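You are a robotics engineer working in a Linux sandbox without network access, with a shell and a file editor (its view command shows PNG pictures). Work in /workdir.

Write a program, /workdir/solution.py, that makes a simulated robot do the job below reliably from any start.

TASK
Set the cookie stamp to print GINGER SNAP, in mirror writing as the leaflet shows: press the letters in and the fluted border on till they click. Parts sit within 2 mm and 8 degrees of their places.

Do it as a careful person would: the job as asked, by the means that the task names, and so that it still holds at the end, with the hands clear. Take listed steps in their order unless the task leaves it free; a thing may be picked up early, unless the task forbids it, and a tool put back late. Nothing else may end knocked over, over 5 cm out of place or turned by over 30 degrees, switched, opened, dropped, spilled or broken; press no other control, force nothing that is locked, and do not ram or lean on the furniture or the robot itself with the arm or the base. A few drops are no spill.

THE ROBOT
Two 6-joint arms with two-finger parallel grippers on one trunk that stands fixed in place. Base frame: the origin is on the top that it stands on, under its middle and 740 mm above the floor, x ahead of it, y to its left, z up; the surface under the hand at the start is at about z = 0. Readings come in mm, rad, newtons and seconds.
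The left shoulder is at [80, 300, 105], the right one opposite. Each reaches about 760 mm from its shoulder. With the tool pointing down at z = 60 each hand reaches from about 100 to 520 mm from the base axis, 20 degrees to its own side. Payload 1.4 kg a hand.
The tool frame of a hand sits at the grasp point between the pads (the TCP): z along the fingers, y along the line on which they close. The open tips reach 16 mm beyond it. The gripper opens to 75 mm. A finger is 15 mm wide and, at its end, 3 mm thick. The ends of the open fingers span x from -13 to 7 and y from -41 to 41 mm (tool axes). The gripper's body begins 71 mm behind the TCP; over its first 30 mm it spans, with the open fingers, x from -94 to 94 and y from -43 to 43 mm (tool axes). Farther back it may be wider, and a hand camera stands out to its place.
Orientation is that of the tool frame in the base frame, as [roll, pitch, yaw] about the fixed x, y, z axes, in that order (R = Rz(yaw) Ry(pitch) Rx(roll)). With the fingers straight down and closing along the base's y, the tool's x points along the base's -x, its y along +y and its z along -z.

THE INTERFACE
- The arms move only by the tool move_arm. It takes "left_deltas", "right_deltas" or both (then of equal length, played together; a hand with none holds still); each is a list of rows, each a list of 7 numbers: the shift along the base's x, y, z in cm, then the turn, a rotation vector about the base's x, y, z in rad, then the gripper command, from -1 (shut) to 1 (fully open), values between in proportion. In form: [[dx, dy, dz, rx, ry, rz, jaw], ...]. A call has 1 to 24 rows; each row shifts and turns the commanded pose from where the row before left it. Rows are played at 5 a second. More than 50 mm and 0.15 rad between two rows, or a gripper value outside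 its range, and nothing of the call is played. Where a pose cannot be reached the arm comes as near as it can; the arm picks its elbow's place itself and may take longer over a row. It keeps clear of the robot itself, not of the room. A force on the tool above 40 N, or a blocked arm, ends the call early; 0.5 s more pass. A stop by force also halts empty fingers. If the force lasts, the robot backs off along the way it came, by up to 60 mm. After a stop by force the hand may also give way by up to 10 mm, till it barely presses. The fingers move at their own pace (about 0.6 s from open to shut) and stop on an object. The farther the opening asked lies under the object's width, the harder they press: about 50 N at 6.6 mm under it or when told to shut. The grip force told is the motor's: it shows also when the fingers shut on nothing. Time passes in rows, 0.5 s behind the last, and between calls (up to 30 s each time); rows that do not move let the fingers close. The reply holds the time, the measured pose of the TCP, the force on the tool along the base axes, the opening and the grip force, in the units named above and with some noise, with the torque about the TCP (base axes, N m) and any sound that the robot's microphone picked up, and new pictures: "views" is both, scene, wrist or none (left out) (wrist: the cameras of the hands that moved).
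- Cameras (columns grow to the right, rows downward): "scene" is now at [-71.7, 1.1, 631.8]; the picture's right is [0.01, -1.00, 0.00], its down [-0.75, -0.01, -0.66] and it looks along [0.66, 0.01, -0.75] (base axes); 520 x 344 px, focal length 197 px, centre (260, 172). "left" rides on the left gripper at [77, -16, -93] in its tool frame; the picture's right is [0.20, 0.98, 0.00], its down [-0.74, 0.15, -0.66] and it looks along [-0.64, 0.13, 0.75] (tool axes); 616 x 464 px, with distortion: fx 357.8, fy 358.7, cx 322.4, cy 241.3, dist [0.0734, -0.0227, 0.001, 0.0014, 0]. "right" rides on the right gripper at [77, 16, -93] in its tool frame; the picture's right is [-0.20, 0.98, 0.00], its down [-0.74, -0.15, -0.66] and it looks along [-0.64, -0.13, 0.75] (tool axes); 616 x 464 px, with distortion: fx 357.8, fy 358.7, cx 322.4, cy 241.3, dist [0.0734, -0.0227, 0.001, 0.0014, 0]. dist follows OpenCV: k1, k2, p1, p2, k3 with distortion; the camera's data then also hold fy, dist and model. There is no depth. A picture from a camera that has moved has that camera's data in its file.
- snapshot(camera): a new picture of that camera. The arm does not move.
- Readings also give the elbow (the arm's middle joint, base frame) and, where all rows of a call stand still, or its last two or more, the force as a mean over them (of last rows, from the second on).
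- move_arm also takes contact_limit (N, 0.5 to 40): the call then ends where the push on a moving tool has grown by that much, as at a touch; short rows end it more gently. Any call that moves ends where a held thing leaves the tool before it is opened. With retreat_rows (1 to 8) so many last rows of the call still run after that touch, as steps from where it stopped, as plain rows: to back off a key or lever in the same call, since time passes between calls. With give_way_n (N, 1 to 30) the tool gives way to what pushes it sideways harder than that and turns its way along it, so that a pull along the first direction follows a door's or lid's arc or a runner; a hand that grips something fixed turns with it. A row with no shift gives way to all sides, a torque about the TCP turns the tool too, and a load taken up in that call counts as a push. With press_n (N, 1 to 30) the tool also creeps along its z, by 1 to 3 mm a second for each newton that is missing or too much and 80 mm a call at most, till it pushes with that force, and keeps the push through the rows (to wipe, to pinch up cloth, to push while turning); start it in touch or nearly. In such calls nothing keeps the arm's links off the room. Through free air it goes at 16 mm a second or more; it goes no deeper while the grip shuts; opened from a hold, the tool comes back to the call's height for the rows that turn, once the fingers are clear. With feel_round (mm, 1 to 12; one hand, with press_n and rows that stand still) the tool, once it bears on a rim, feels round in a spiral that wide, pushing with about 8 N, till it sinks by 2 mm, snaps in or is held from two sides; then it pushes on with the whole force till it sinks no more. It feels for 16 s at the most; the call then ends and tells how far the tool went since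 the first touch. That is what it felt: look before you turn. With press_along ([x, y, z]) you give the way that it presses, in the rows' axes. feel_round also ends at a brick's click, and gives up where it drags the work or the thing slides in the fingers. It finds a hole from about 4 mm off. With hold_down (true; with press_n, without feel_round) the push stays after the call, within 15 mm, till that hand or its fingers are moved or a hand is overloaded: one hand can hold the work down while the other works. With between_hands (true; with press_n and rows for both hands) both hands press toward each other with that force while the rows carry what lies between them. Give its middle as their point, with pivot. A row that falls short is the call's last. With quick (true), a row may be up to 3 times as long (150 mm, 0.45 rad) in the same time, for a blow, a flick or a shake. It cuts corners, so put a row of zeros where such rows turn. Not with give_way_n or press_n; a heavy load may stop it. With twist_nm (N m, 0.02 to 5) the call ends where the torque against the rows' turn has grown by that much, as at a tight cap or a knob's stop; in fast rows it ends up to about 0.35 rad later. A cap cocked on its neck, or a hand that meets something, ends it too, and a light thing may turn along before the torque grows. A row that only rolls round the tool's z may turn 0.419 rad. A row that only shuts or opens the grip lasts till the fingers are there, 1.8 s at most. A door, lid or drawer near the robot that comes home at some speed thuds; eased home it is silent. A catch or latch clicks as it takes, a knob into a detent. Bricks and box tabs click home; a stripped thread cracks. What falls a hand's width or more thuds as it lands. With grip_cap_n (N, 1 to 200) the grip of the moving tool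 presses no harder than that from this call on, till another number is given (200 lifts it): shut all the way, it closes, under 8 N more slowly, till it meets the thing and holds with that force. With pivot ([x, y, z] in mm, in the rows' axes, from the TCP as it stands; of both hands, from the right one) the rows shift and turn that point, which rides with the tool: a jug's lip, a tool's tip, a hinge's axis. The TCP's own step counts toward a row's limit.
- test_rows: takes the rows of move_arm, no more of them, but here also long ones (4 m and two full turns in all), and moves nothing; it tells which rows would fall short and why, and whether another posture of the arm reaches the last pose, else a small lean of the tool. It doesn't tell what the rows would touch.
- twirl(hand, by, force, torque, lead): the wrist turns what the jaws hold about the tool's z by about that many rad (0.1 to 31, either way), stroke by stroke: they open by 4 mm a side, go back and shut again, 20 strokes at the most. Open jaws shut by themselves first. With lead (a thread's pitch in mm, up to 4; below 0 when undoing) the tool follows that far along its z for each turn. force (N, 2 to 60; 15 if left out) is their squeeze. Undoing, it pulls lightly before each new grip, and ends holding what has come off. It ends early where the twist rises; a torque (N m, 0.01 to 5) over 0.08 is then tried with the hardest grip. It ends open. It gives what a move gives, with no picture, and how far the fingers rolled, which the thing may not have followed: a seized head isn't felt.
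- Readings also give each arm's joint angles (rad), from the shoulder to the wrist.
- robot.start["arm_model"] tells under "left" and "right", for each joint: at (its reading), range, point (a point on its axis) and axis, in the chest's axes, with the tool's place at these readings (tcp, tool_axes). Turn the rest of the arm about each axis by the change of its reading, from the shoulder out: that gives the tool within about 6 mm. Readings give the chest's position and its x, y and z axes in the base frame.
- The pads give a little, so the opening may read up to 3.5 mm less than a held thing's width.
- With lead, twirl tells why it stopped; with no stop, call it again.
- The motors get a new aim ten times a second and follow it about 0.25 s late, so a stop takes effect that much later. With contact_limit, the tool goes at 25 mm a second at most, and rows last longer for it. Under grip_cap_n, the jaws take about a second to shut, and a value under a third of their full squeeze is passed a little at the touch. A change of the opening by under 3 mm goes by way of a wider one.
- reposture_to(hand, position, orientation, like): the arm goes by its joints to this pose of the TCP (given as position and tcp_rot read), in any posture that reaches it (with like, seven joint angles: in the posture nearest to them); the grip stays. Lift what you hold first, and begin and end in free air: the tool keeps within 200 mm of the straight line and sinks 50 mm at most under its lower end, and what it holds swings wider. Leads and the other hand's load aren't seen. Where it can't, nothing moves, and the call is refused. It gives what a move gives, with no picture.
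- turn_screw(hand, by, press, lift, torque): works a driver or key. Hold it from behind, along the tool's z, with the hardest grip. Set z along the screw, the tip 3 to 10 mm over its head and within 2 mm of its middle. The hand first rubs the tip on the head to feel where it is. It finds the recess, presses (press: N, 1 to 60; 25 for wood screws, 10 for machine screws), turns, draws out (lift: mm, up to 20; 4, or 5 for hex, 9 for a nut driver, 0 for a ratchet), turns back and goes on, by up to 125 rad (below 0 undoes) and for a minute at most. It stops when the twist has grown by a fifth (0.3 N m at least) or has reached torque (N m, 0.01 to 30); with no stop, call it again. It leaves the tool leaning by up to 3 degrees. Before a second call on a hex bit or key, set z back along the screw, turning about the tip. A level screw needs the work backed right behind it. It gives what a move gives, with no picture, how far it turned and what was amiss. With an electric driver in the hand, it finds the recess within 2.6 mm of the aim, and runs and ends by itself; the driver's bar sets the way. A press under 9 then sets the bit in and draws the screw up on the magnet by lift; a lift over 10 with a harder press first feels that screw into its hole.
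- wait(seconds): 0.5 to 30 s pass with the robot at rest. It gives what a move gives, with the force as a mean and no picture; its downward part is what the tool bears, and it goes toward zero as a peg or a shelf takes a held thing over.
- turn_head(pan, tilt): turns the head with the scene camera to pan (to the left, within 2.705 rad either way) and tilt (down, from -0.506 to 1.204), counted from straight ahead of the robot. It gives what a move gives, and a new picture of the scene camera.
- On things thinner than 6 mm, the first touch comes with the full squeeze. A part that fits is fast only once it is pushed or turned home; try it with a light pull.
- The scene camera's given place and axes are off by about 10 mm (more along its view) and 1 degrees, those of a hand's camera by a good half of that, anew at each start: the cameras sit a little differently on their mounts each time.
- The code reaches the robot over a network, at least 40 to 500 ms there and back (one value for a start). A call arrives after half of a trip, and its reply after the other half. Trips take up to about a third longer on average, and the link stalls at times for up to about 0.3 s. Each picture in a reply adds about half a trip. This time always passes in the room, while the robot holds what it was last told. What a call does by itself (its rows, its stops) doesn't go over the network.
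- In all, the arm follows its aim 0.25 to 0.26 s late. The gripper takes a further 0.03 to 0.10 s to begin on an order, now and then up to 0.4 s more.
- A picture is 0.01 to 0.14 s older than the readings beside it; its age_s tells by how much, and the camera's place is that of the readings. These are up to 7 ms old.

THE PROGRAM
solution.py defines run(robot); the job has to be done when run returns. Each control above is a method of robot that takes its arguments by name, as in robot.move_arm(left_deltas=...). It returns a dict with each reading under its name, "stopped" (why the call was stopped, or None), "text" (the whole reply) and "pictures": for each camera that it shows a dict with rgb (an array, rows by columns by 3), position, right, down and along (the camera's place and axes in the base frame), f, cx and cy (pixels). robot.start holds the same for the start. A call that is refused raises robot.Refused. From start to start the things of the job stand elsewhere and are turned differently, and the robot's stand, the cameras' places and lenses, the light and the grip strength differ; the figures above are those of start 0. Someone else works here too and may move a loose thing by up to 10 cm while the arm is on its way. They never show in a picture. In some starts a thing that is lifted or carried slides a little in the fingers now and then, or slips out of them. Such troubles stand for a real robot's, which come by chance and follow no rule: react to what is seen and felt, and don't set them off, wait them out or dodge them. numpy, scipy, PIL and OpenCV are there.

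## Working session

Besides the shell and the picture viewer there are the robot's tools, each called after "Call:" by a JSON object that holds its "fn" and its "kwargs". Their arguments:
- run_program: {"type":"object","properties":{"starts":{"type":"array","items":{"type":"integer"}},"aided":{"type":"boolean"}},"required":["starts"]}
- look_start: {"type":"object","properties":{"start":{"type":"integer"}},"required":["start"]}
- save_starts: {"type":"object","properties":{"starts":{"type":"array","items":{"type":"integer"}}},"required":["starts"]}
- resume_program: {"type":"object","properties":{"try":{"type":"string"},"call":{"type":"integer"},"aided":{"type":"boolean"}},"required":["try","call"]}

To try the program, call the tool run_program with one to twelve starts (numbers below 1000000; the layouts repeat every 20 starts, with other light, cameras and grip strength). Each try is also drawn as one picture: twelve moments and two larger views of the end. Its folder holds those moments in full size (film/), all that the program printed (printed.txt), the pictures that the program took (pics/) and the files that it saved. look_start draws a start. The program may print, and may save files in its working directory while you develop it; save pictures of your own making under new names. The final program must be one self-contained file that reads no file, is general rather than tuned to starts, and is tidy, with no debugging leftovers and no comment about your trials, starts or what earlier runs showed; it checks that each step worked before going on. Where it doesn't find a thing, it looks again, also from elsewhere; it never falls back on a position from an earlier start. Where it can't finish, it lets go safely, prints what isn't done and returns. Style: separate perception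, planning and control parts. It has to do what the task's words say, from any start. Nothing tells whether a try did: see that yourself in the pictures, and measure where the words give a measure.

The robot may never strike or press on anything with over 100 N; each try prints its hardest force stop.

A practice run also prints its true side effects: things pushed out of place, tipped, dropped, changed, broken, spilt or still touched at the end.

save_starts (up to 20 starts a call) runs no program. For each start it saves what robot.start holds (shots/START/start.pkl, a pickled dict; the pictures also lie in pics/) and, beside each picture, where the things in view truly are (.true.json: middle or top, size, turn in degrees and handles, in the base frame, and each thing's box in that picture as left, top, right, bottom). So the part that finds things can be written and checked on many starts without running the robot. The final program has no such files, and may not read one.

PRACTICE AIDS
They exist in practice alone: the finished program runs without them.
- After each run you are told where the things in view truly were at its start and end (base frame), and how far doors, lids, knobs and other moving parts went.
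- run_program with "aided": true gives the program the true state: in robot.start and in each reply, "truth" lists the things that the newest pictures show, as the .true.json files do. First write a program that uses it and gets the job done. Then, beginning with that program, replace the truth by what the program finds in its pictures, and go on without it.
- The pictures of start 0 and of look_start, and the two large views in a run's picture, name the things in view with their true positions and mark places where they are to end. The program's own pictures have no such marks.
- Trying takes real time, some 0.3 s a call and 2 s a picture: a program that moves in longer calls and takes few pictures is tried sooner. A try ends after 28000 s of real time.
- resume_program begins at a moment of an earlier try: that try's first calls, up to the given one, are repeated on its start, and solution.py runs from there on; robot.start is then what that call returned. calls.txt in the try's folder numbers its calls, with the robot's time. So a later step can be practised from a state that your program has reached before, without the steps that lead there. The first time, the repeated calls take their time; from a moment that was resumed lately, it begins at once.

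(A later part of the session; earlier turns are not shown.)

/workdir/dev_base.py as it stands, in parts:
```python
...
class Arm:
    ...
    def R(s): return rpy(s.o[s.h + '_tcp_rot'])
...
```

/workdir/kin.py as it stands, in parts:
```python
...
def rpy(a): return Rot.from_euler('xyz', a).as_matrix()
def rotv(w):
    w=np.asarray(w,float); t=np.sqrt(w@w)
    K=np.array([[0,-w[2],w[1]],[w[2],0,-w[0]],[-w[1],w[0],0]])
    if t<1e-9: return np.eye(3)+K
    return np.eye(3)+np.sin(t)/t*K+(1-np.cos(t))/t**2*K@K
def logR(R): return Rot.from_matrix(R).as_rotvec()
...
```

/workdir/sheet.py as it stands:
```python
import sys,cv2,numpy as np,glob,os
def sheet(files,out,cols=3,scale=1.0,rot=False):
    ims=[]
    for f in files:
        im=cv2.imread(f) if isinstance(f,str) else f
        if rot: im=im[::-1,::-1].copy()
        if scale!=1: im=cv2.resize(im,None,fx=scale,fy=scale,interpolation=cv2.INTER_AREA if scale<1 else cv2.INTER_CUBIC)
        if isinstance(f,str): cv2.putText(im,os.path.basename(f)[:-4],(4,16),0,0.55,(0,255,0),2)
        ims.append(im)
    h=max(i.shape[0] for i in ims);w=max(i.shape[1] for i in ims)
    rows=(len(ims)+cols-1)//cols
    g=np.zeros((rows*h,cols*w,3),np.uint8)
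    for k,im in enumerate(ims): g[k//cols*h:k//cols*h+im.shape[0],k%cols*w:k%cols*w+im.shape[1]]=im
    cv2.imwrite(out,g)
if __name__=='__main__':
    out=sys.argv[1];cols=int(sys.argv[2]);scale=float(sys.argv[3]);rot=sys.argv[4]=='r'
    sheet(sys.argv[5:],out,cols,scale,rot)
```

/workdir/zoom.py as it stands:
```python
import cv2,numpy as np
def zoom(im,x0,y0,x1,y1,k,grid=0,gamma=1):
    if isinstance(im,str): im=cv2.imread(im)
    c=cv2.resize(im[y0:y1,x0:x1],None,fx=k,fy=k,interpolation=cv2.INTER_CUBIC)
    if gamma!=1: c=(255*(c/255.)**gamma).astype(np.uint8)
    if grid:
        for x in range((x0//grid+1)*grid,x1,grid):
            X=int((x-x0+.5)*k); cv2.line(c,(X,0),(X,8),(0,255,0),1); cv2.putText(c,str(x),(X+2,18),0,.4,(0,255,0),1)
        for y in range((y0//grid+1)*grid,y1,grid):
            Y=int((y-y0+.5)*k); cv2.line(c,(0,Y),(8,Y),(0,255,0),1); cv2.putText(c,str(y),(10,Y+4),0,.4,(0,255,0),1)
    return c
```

View /workdir/tmp/a.png

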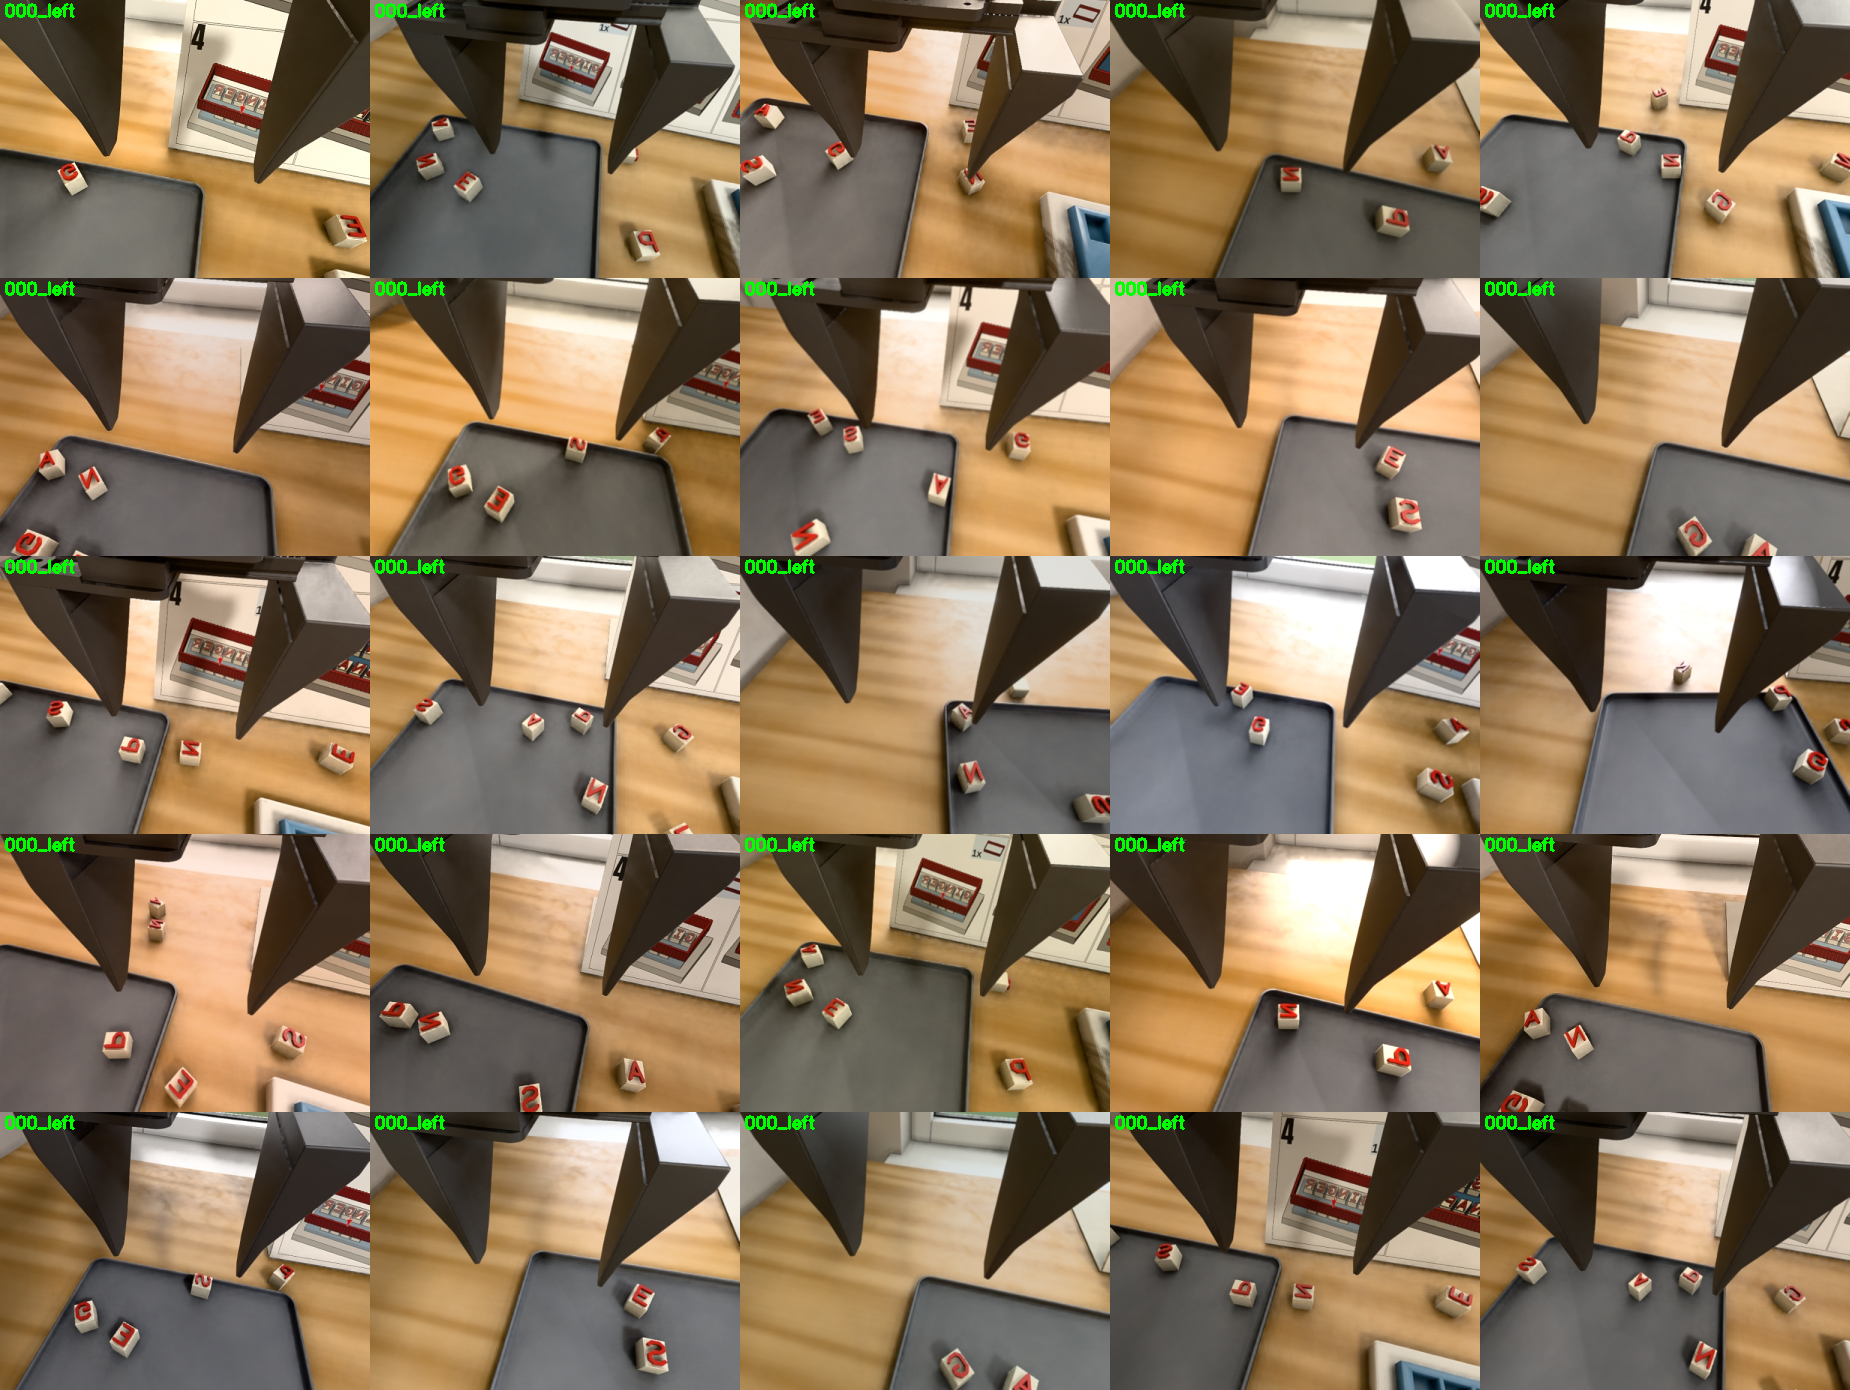

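View /workdir/tmp/b.png

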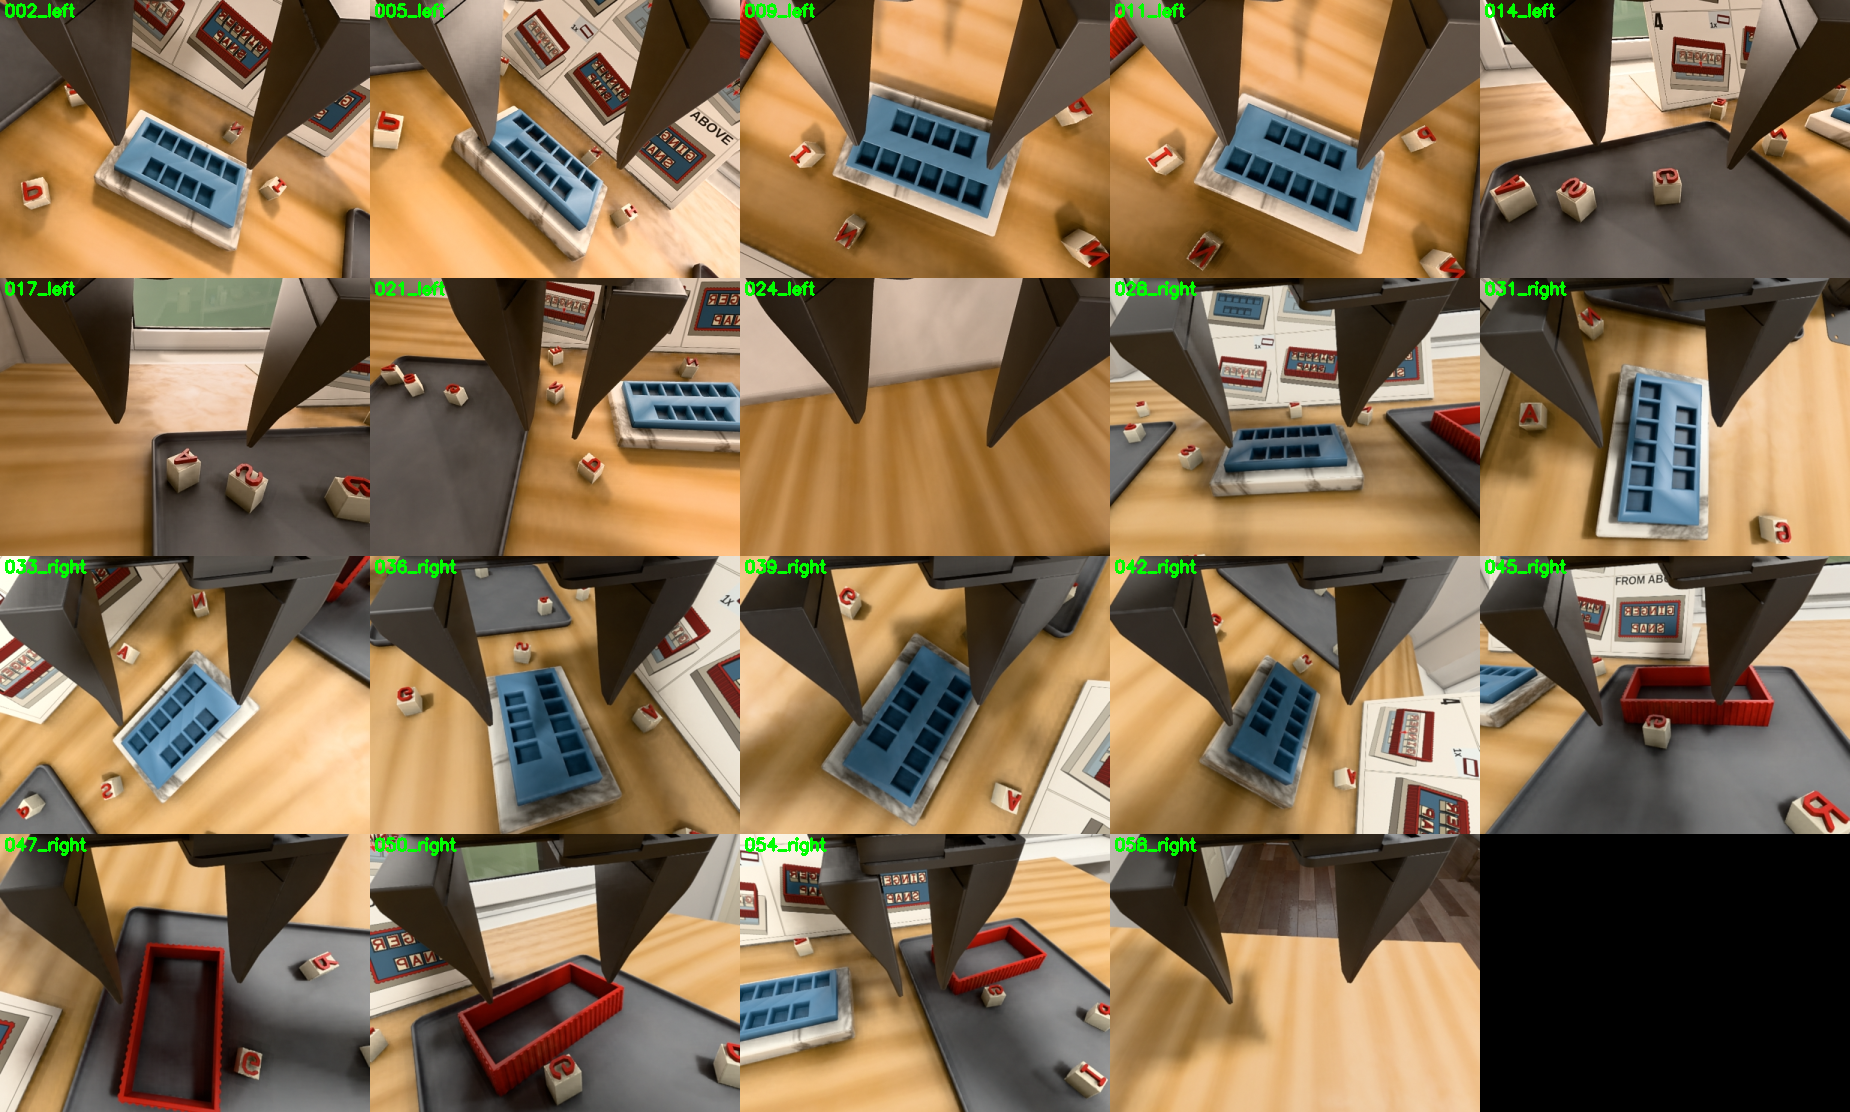

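```bash
cd /workdir; cat > t2.py <<'EOF'
from kin import *
import pickle
def camR(h):
    s = 1 if h == 'left' else -1
    u,_,v = np.linalg.svd(np.array([[.20*s,.98,0],[-.74,.15*s,-.66],[-.64,.13*s,.75]]).T); return u@v
for s in list(range(12))+[21,23,43]:
    st=pickle.load(open(f'shots/{s}/start.pkl','rb')); o=[]
    for h in ('left','right'):
        c=st['pictures'][h]; R=rpy(st[h+'_tcp_rot']); p=np.array(st[h+'_position'])
        Rc=R.T@np.array([c['right'],c['down'],c['along']]).T
        o+=[np.round(R.T@(c['position']-p),1),np.round(np.degrees(logR(Rc@camR(h).T)),1),c['f'],c['cx'],c['cy']]
    print(s,*o)
EOF
python3 t2.py
```

```text
0 [ 76.4 -15.9 -93.6] [-0.1  0.  -0.3] 357.8 322.4 241.3 [ 77.2  16.4 -93.6] [-0.1  0.1  0.1] 357.8 322.4 241.3
1 [ 77.1 -16.6 -93.5] [ 0.1  0.1 -0. ] 357.8 322.4 241.3 [ 77.3  15.9 -93.5] [0.  0.  0.4] 357.8 322.4 241.3
2 [ 77.3 -16.5 -93.4] [-0.1  0.  -0.2] 357.8 322.4 241.3 [ 77.5  15.8 -93.5] [-0.1 -0.   0.2] 357.8 322.4 241.3
3 [ 77.5 -16.6 -93.9] [ 0.1  0.1 -0.3] 357.8 322.4 241.3 [ 77.3  16.  -93.7] [-0.   0.1  0.1] 357.8 322.4 241.3
4 [ 76.6 -15.8 -93.6] [ 0.   0.1 -0.2] 357.8 322.4 241.3 [ 77.2  16.1 -93.6] [0.  0.1 0.2] 357.8 322.4 241.3
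5 [ 77.9 -16.3 -93.5] [-0.   0.1 -0.3] 357.8 322.4 241.3 [ 77.5  15.8 -93.7] [-0.   0.   0.1] 357.8 322.4 241.3
6 [ 76.9 -16.1 -93.6] [ 0.   0.  -0.1] 357.8 322.4 241.3 [ 77.2  16.1 -94. ] [-0.   0.1  0.2] 357.8 322.4 241.3
7 [ 77.9 -16.8 -93.5] [ 0.   0.  -0.2] 357.8 322.4 241.3 [ 77.6  15.9 -93.6] [0.1 0.1 0.2] 357.8 322.4 241.3
8 [ 77.8 -15.7 -93.5] [ 0.   0.1 -0.1] 357.8 322.4 241.3 [ 77.6  16.1 -93.9] [-0.1  0.2  0.3] 357.8 322.4 241.3
9 [ 77.6 -15.4 -93.7] [ 0.   0.1 -0.3] 357.8 322.4 241.3 [ 77.7  16.1 -93.6] [-0.1  0.1  0.2] 357.8 322.4 241.3
10 [ 76.8 -16.  -93.7] [ 0.1  0.  -0.2] 357.8 322.4 241.3 [ 77.2  16.4 -93.5] [-0.  -0.   0.2] 357.8 322.4 241.3
11 [ 78.  -16.9 -93.7] [-0.  -0.  -0.3] 357.8 322.4 241.3 [ 77.3  15.7 -93.6] [-0.1  0.   0.2] 357.8 322.4 241.3
21 [ 76.7 -15.8 -93.9] [-0.1  0.1 -0.2] 357.8 322.4 241.3 [ 77.3  15.9 -93.6] [-0.1 -0.   0.2] 357.8 322.4 241.3
23 [ 76.7 -16.2 -93.9] [ 0.  -0.  -0.2] 357.8 322.4 241.3 [ 77.7  16.3 -93.6] [ 0.1 -0.   0.2] 357.8 322.4 241.3
43 [ 77.  -15.1 -93.7] [ 0.1  0.1 -0.3] 357.8 322.4 241.3 [ 77.6  16.5 -93.8] [0.1 0.1 0. ] 357.8 322.4 241.3
```

```bash
cd /workdir; python3 -c "
from zoom import *
import glob
a=zoom('runs/006_start8/pics/024_left.png',0,120,616,464,3,20,.5)
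f=sorted(glob.glob('runs/006_start14/pics/*_right.png'))[-1]
b=zoom(f,0,120,616,464,3,20,.5)
cv2.imwrite('tmp/a.png',a);cv2.imwrite('tmp/b.png',b)
P='runs/004_start1/pics/'
cv2.imwrite('tmp/c.png',np.hstack([zoom(P+'028_left.png',260,170,380,330,6,20,.5),zoom(P+'027_left.png',240,170,400,330,6,20,.5)]))
"
```

```text
(no output)
```

View /workdir/tmp/b.png

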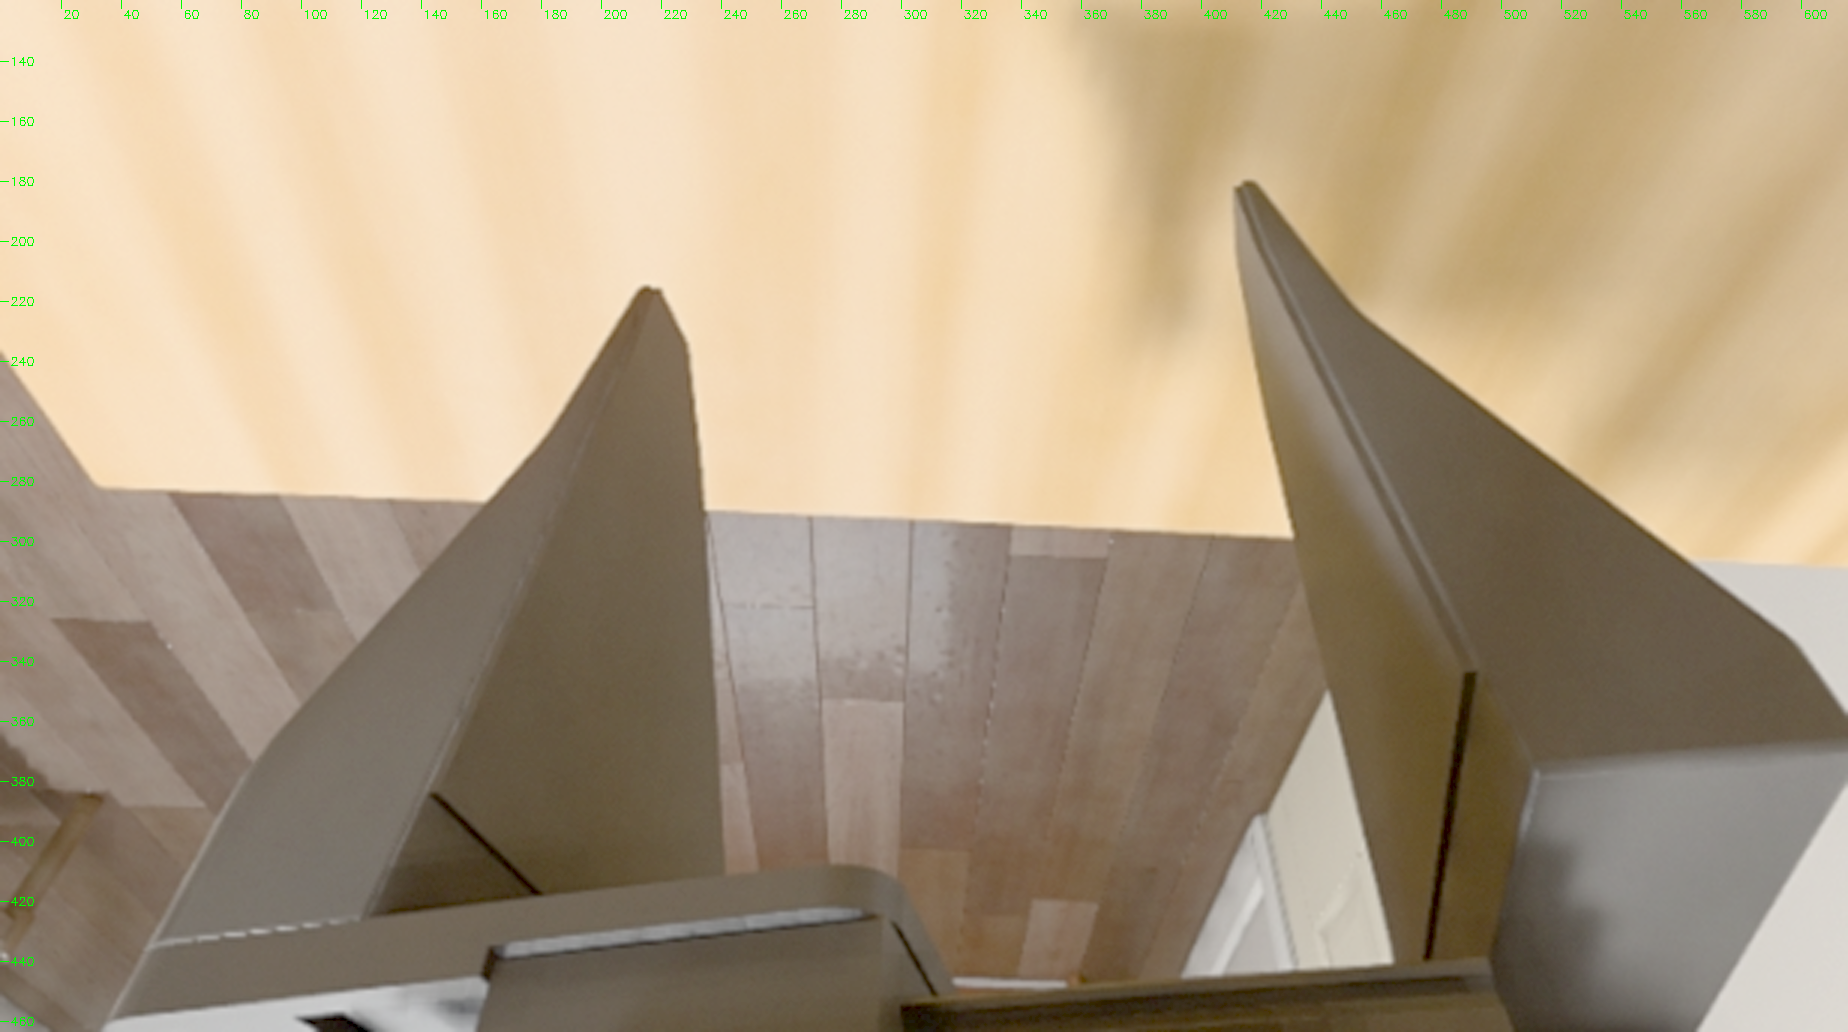

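View /workdir/tmp/c.png

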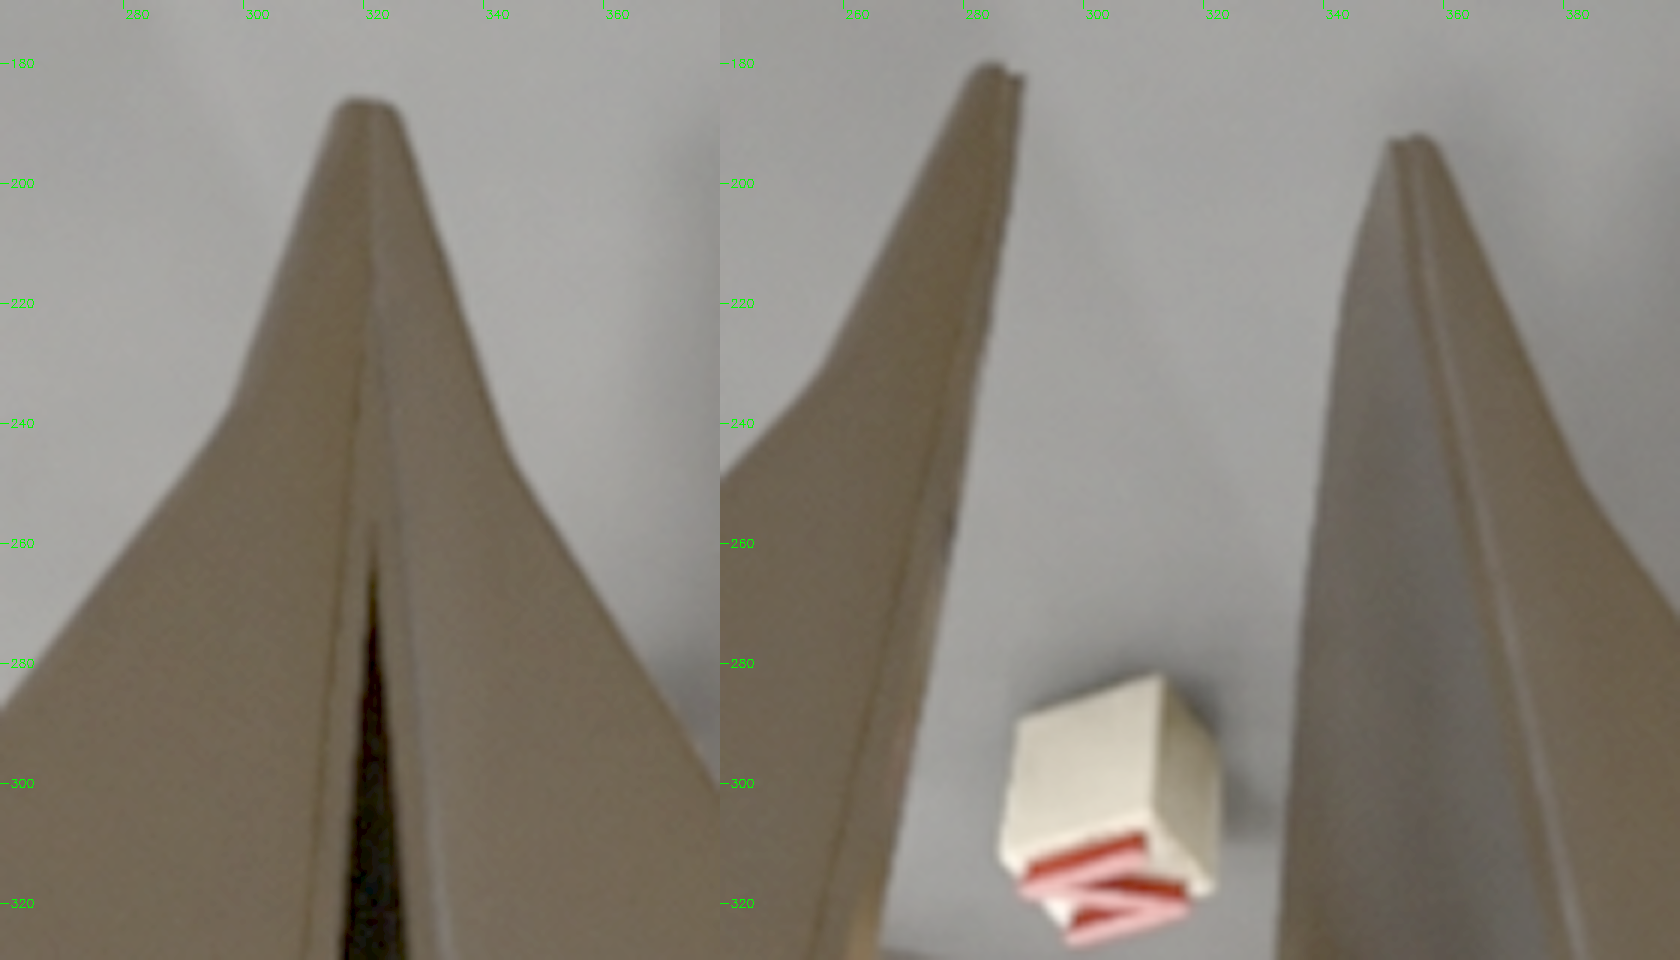

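```bash
cd /workdir; cat > vis0.py <<'EOF'
from kin import *
import cv2, json, pickle, glob
def camR(h):
    s = 1 if h == 'left' else -1
    u,_,v = np.linalg.svd(np.array([[.205*s,.978,0],[-.737,.154*s,-.659],[-.644,.135*s,.753]]).T); return u@v
def camP(h): return np.array([77.3,-16.1 if h=='left' else 16.1,-93.6])
def T(R=np.eye(3),p=(0,0,0)):
    M=np.eye(4); M[:3,:3]=R; M[:3,3]=p; return M
inv=np.linalg.inv
def ap(M,X): return np.asarray(X,float)@M[:3,:3].T+M[:3,3]
def twist(x): return T(rotv(x[3:]),x[:3])
class View:
    def __init__(s,pic):
        s.K=np.array([[pic['f'],0,pic['cx']],[0,pic.get('fy',pic['f']),pic['cy']],[0,0,1.]])
        rgb=np.asarray(pic['rgb'],np.float32); h,w=rgb.shape[:2]
        mx,my=cv2.initUndistortRectifyMap(s.K,np.array(pic.get('dist',np.zeros(5)),float),None,s.K,(w,h),cv2.CV_32FC1)
        s.rgb=np.clip(cv2.remap(rgb,mx,my,cv2.INTER_CUBIC,borderMode=cv2.BORDER_REPLICATE),0,255)
        s.valid=(mx>1)&(mx<w-2)&(my>1)&(my<h-2)
        u,_,v=np.linalg.svd(np.array([pic['right'],pic['down'],pic['along']]).T); s.pose=T(u@v,pic['position'])
    def proj(s,X): return X[...,:2]/X[...,2:]*[s.K[0,0],s.K[1,1]]+s.K[:2,2]
    def ok(s,uv,mask=None):
        m=s.valid if mask is None else mask
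        i=np.round(uv).astype(int); g=(i[...,0]>=0)&(i[...,0]<m.shape[1])&(i[...,1]>=0)&(i[...,1]<m.shape[0])
        i=np.where(g[...,None],i,0); return g&m[i[...,1],i[...,0]]
    def search(s,F,uv,n,reach,step=.5):
        t=np.arange(-reach-1.5,reach+1.51,step); tan=n[:,::-1]*[1,-1]; P=0
        for k in (-1,0,1):
            g=((uv+k*tan)[:,None]+t[None,:,None]*n[:,None]).astype(np.float32)
            P=P+cv2.remap(F,g[...,0],g[...,1],cv2.INTER_LINEAR,borderMode=cv2.BORDER_REPLICATE)/3
        G=P[:,:-4]-P[:,4:]; t=t[2:-2]
        W=G*np.exp(-.5*(t/(reach*1.0))**2); i=np.argmax(W[:,1:-1],1)+1; r=np.arange(len(i))
        a,b,c=G[r,i-1],G[r,i],G[r,i+1]; off=np.clip(.5*(a-c)/np.minimum(a-2*b+c,-1e-6),-1,1)
        return t[i]+off*step,b
def loadpic(f):
    c=json.load(open(f[:-4]+'.json')); c['rgb']=cv2.imread(f)[:,:,::-1]; return c
EOF
cat > fing.py <<'EOF'
from vis0 import *
from scipy.optimize import least_squares
data=[]
for f in sorted(glob.glob('shots/*/start.pkl')):
    st=pickle.load(open(f,'rb')); s=int(f.split('/')[1])
    for h in ('left','right'): data.append(((s,h),st[h+'_grip_width'],View(st['pictures'][h])))
for s,d in ((1,'004_start1'),(1,'006_start1'),(8,'006_start8'),(14,'006_start14')):
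    for h,tag,o in pickle.load(open(f'runs/{d}/log.pkl','rb')):
        if tag.startswith(('grip','parked')) and h in o.get('pictures',{}): data.append(((s,h),o[h+'_grip_width'],View(o['pictures'][h])))
for d in data:
    d[2].F=-np.log(d[2].rgb.mean(2)+15).astype(np.float32); d[2].rgb=d[2].rgb.astype(np.uint8)
keys=sorted(set(d[0] for d in data))
# initial vertices from start 1 left, by triangulating hand-picked pixels at two openings
v=[d for d in data if d[0]==(1,'left')][0][2]; K=v.K; dist=np.array([0.0734,-0.0227,0.001,0.0014,0])
def tri(px):
    A=[];b=[]
    for (u,w,side) in px:
        r=np.r_[cv2.undistortPoints(np.array([[u]],float),K,dist)[0,0],1]; r=camR('left')@r; r/=np.linalg.norm(r); o=camP('left').copy()
        o[1]-=side*w/2; r=r*[1,side,1]; o=o*[1,side,1]; M=np.eye(3)-np.outer(r,r); A.append(M); b.append(M@o)
    return np.linalg.lstsq(np.vstack(A),np.concatenate(b),rcond=None)[0]
print(tri([((435,205),75,1),((325,187),0,1),((358,192.5),20,1)]),tri([((344,245),0,1),((383,250),20,1),((477,263),75,1)]),tri([((417,228),75,1),((343.5,215),20,1)]),tri([((429,206),75,1),((351,193),20,1)]))
EOF
python3 fing.py
```

```text
[15.68643622 -1.86082431  5.56210398] [ 16.70614704   2.83077054 -22.34062045] [ 3.7634237  -3.05898769  8.05621088] [14.00629479 -3.04444709  7.26893343]
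```

```bash
cd /workdir; cat >> fing.py <<'EOF'
print(tri([((435,205),75,1),((196,165),75,-1)]),tri([((477,263),75,1),((147,215),75,-1)]),tri([((417,228),75,1),((203,192),75,-1)]),tri([((429,206),75,1),((202,167),75,-1)]))
# vertices: tip outer, knee, upper outer | tip inner, far vertex, upper far
V=np.array([[5,2.6,15.],[6,7,-12],[12,25,-50],[5,0,15],[-6,0,16],[-33,1,-22.]])
SEG=[(0,1,1),(1,2,1),(3,4,-1),(4,5,-1)]
def samples(V,w):
    X=[];D=[];S=[];L=[]
    for side in (1,-1):
        for k,(a,b,o) in enumerate(SEG):
            n=[10,14,4,14][k]; t=np.linspace(.12,.88,n)[:,None]
            P=V[a]+(V[b]-V[a])*t; P=(P+[0,w/2,0])*[1,side,1]
            X.append(P); D.append(np.tile((V[b]-V[a])*[1,side,1],(n,1))); S+= [o*side]*n; L+=[k]*n
    return np.vstack(X),np.vstack(D),np.array(S),np.array(L)
def cam(key,x): return inv(T(camR(key[1]),camP(key[1]))@twist(x))
def geom(v,M,V,w):
    X,D,S,L=samples(V,w); uv=v.proj(ap(M,X)); d=v.proj(ap(M,X+.01*D))-uv; d/=np.linalg.norm(d,axis=1)[:,None]
    return uv,d[:,::-1]*[1,-1]*S[:,None],L
def match(v,M,V,w,reach):
    uv,n,L=geom(v,M,V,w); off,g=v.search(v.F,uv,n,reach); ok=(g>.12)&v.ok(uv)&(uv[:,1]<400)
    if w<45: ok&=L<2
    return uv+n*off[:,None],ok
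def resid(v,M,V,w,m):
    uv,n,L=geom(v,M,V,w); return ((m[0]-uv)*n).sum(1)[m[1]]
X={}
for key in keys:
    _,w,v=[d for d in data if d[0]==key][0]; best=[]
    for dz in (-12,0,12):
      uv,n,L=geom(v,cam(key,np.r_[0,0,dz,0,0,0]),V,w)
      du,dv=[a.ravel() for a in np.mgrid[-60:61:3,-60:61:3]]
      f=lambda p:cv2.remap(v.F,(p[None,:,0]+du[:,None]).astype(np.float32),(p[None,:,1]+dv[:,None]).astype(np.float32),cv2.INTER_LINEAR,borderMode=cv2.BORDER_REPLICATE)
      sc=np.clip(f(uv-5*n)-f(uv+5*n),-.5,.5).mean(1); i=sc.argmax(); best.append((sc[i],dz,du[i],dv[i]))
    sc,dz,a,b=max(best); X[key]=np.array([-a/3,-b/3,dz,0,0,0.])
def fitcam(key,reach,prior=1):
    D=[d for d in data if d[0]==key]; m=[match(v,cam(key,X[key]),V,w,reach) for _,w,v in D]
    f=lambda x:np.concatenate([resid(v,cam(key,x),V,w,mm) for (_,w,v),mm in zip(D,m)]+[x/[8,8,8,.04,.04,.04]*prior])
    X[key]=least_squares(f,X[key],loss='soft_l1',f_scale=max(.3,reach/6),x_scale=[1,1,1,.01,.01,.01],max_nfev=15).x
for it,reach in enumerate((14,10,8,6,4,3,2,2)):
    for key in keys: fitcam(key,reach,reach/6)
    m=[match(v,cam(k,X[k]),V,w,reach) for k,w,v in data]
    def f(z):
        VV=z[:18].reshape(6,3); xs=z[18:].reshape(-1,6)
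        return np.concatenate([resid(v,cam(k,xs[keys.index(k)]),VV,w,mm) for (k,w,v),mm in zip(data,m)]+[(xs/[8,8,8,.04,.04,.04]*.3).ravel(),[VV[2,2]+50,VV[5,2]+22]])
    from scipy.sparse import lil_matrix
    n=sum(mm[1].sum() for mm in m); sp=lil_matrix((n+6*len(keys)+2,18+6*len(keys))); r=0; sp[:,:18]=1
    for (k,w,v),mm in zip(data,m):
        j=18+6*keys.index(k); sp[r:r+mm[1].sum(),j:j+6]=1; r+=mm[1].sum()
    for j in range(6*len(keys)): sp[n+j,18+j]=1
    z=np.r_[V.ravel(),np.concatenate([X[k] for k in keys])]
    from scipy.optimize._numdiff import approx_derivative
    for _ in range(4):
        r=f(z); Jm=approx_derivative(f,z,method='2-point',abs_step=1e-5,sparsity=sp).toarray(); wt=np.ones(len(r)); wt[:n]=1/(1+(r[:n]/max(.4,reach/4))**2)
        z=z-np.linalg.solve(Jm.T@(Jm*wt[:,None])+1e-3*np.eye(len(z)),Jm.T@(wt*r))
    V=z[:18].reshape(6,3); X={k:z[18+6*i:24+6*i] for i,k in enumerate(keys)}
    print(reach,np.median(np.abs(r[:n])),np.round(V,2).tolist())
A=np.array([np.r_[X[k][:3],np.degrees(X[k][3:])] for k in keys]); print(np.round(A.mean(0),2),np.round(A.std(0),2))
for k,a in list(zip(keys,A))[:24]: print(k,np.round(a,1))
pickle.dump((V,X),open('tmp/fing.pkl','wb'))
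from sheet import sheet
ims=[]
for k,w,v in data[:3]+data[-9:-6]:
    im=v.rgb[:,:,::-1].copy(); uv,n,L=geom(v,cam(k,X[k]),V,w)
    for p in uv: cv2.circle(im,tuple(int(x) for x in np.round(p)),1,(0,255,0),-1)
    ims.append(im)
sheet(ims,'tmp/a.png',3)
EOF
time python3 fing.py
```

```text
[15.68643622 -1.86082431  5.56210398] [ 16.70614704   2.83077054 -22.34062045] [ 3.7634237  -3.05898769  8.05621088] [14.00629479 -3.04444709  7.26893343]
[-2.38115663 12.87942561 34.16151257] [ 0.39595436 17.7584455  -3.3306557 ] [-16.80470704  10.96068079  36.13606137] [-3.49100919 10.81034035 34.79934215]
14 0.2791571647189812 [[7.37, 1.78, 14.98], [8.0, 6.52, -14.17], [8.4, 21.37, -50.0], [4.89, -0.03, 13.22], [-4.01, -0.49, 13.72], [-35.4, 0.63, -22.0]]
10 0.21452938342343486 [[7.23, 1.66, 14.96], [7.71, 6.54, -14.27], [8.24, 21.07, -50.0], [4.89, 0.2, 14.19], [-4.78, -0.7, 12.11], [-35.54, 0.79, -22.0]]
8 0.17511204877722944 [[7.17, 1.66, 14.95], [7.63, 6.55, -14.19], [8.19, 21.06, -50.0], [5.0, -0.05, 13.81], [-5.05, -0.72, 11.86], [-35.56, 0.79, -22.0]]
6 0.155803156233848 [[7.12, 1.73, 14.96], [7.6, 6.58, -14.11], [8.21, 21.06, -50.0], [5.0, -0.11, 13.83], [-5.24, -0.68, 11.84], [-35.61, 0.83, -22.0]]
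4 0.14403586763320603 [[6.86, 1.94, 14.99], [7.44, 6.67, -13.9], [8.12, 21.16, -50.0], [5.0, -0.16, 13.89], [-5.62, -0.57, 12.09], [-36.16, 0.97, -22.0]]
3 0.13095383359581775 [[6.57, 2.19, 15.02], [7.17, 6.84, -13.59], [7.86, 21.45, -50.0], [4.94, -0.08, 14.21], [-6.02, -0.43, 12.39], [-36.77, 1.13, -22.0]]
2 0.11751544039716968 [[6.41, 2.34, 15.04], [6.85, 7.05, -13.22], [7.37, 22.0, -50.0], [4.9, -0.01, 14.44], [-6.34, -0.35, 12.5], [-37.33, 1.29, -22.0]]
2 0.11515517879177656 [[6.42, 2.36, 15.04], [6.69, 7.19, -13.04], [7.01, 22.44, -50.0], [4.88, 0.03, 14.54], [-6.42, -0.35, 12.34], [-37.34, 1.32, -22.0]]
[ 0.    0.14  0.13  0.03  0.26 -0.02] [3.17 3.21 7.52 0.39 0.54 0.41]
(0, 'left') [ 3.5 -3.  -1.6 -0.3 -0.3  0.2]
(0, 'right') [ 0.6 -3.4  4.7  0.1  0.5  0.3]
(1, 'left') [ 2.   0.8 12.  -0.5 -0.3  0.6]
(1, 'right') [ 5.2 -0.5 -4.  -0.3  1.  -0.8]
(2, 'left') [ 3.2  1.6 19.2 -0.3 -0.4  0.1]
(2, 'right') [-2.9 -1.   0.2  0.1  0.2 -0.8]
(3, 'left') [  3.4   3.  -11.1  -0.1  -0.1   0.6]
(3, 'right') [ 2.5 -4.5 11.8  0.1  0.8 -0.3]
(4, 'left') [ -1.3   5.  -12.4  -0.6  -0.7   0. ]
(4, 'right') [-1.8  3.2  0.4  0.4  0.2  0.2]
(5, 'left') [-4.5 -0.1  0.2 -0.2  0.7  0.3]
(5, 'right') [-2.2 -4.1  0.4  0.1  0.6 -0.2]
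(6, 'left') [-1.  -1.2  6.  -0.1  0.  -0.1]
(6, 'right') [-4.1 -0.1 -2.3  0.3  0.4  0.3]
(7, 'left') [-1.5  1.6 -1.2 -0.2 -0.4  0. ]
(7, 'right') [ 0.2  2.6  5.  -0.2  0.6  0.2]
(8, 'left') [ 3.3 -2.   4.8  0.1  0.2  0. ]
(8, 'right') [ 1.4  0.9  3.6  0.6  0.8 -1.4]
(9, 'left') [ 5.3 -4.4 -0.9  0.4 -0.1  0.2]
(9, 'right') [ 0.2 -0.  12.1 -0.3  0.3  0.1]
(10, 'left') [ 6.5  3.  -5.3  1.   0.1  0.4]
(10, 'right') [-1.7 -3.  -3.7 -0.1  0.2 -0.5]
(11, 'left') [  5.9   1.8 -10.3   0.5   0.7   0.2]
(11, 'right') [-0.4 -1.2 -9.7  0.4  1.2 -0.3]
real	0m23.578s
user	0m27.787s
sys	0m0.395s
```

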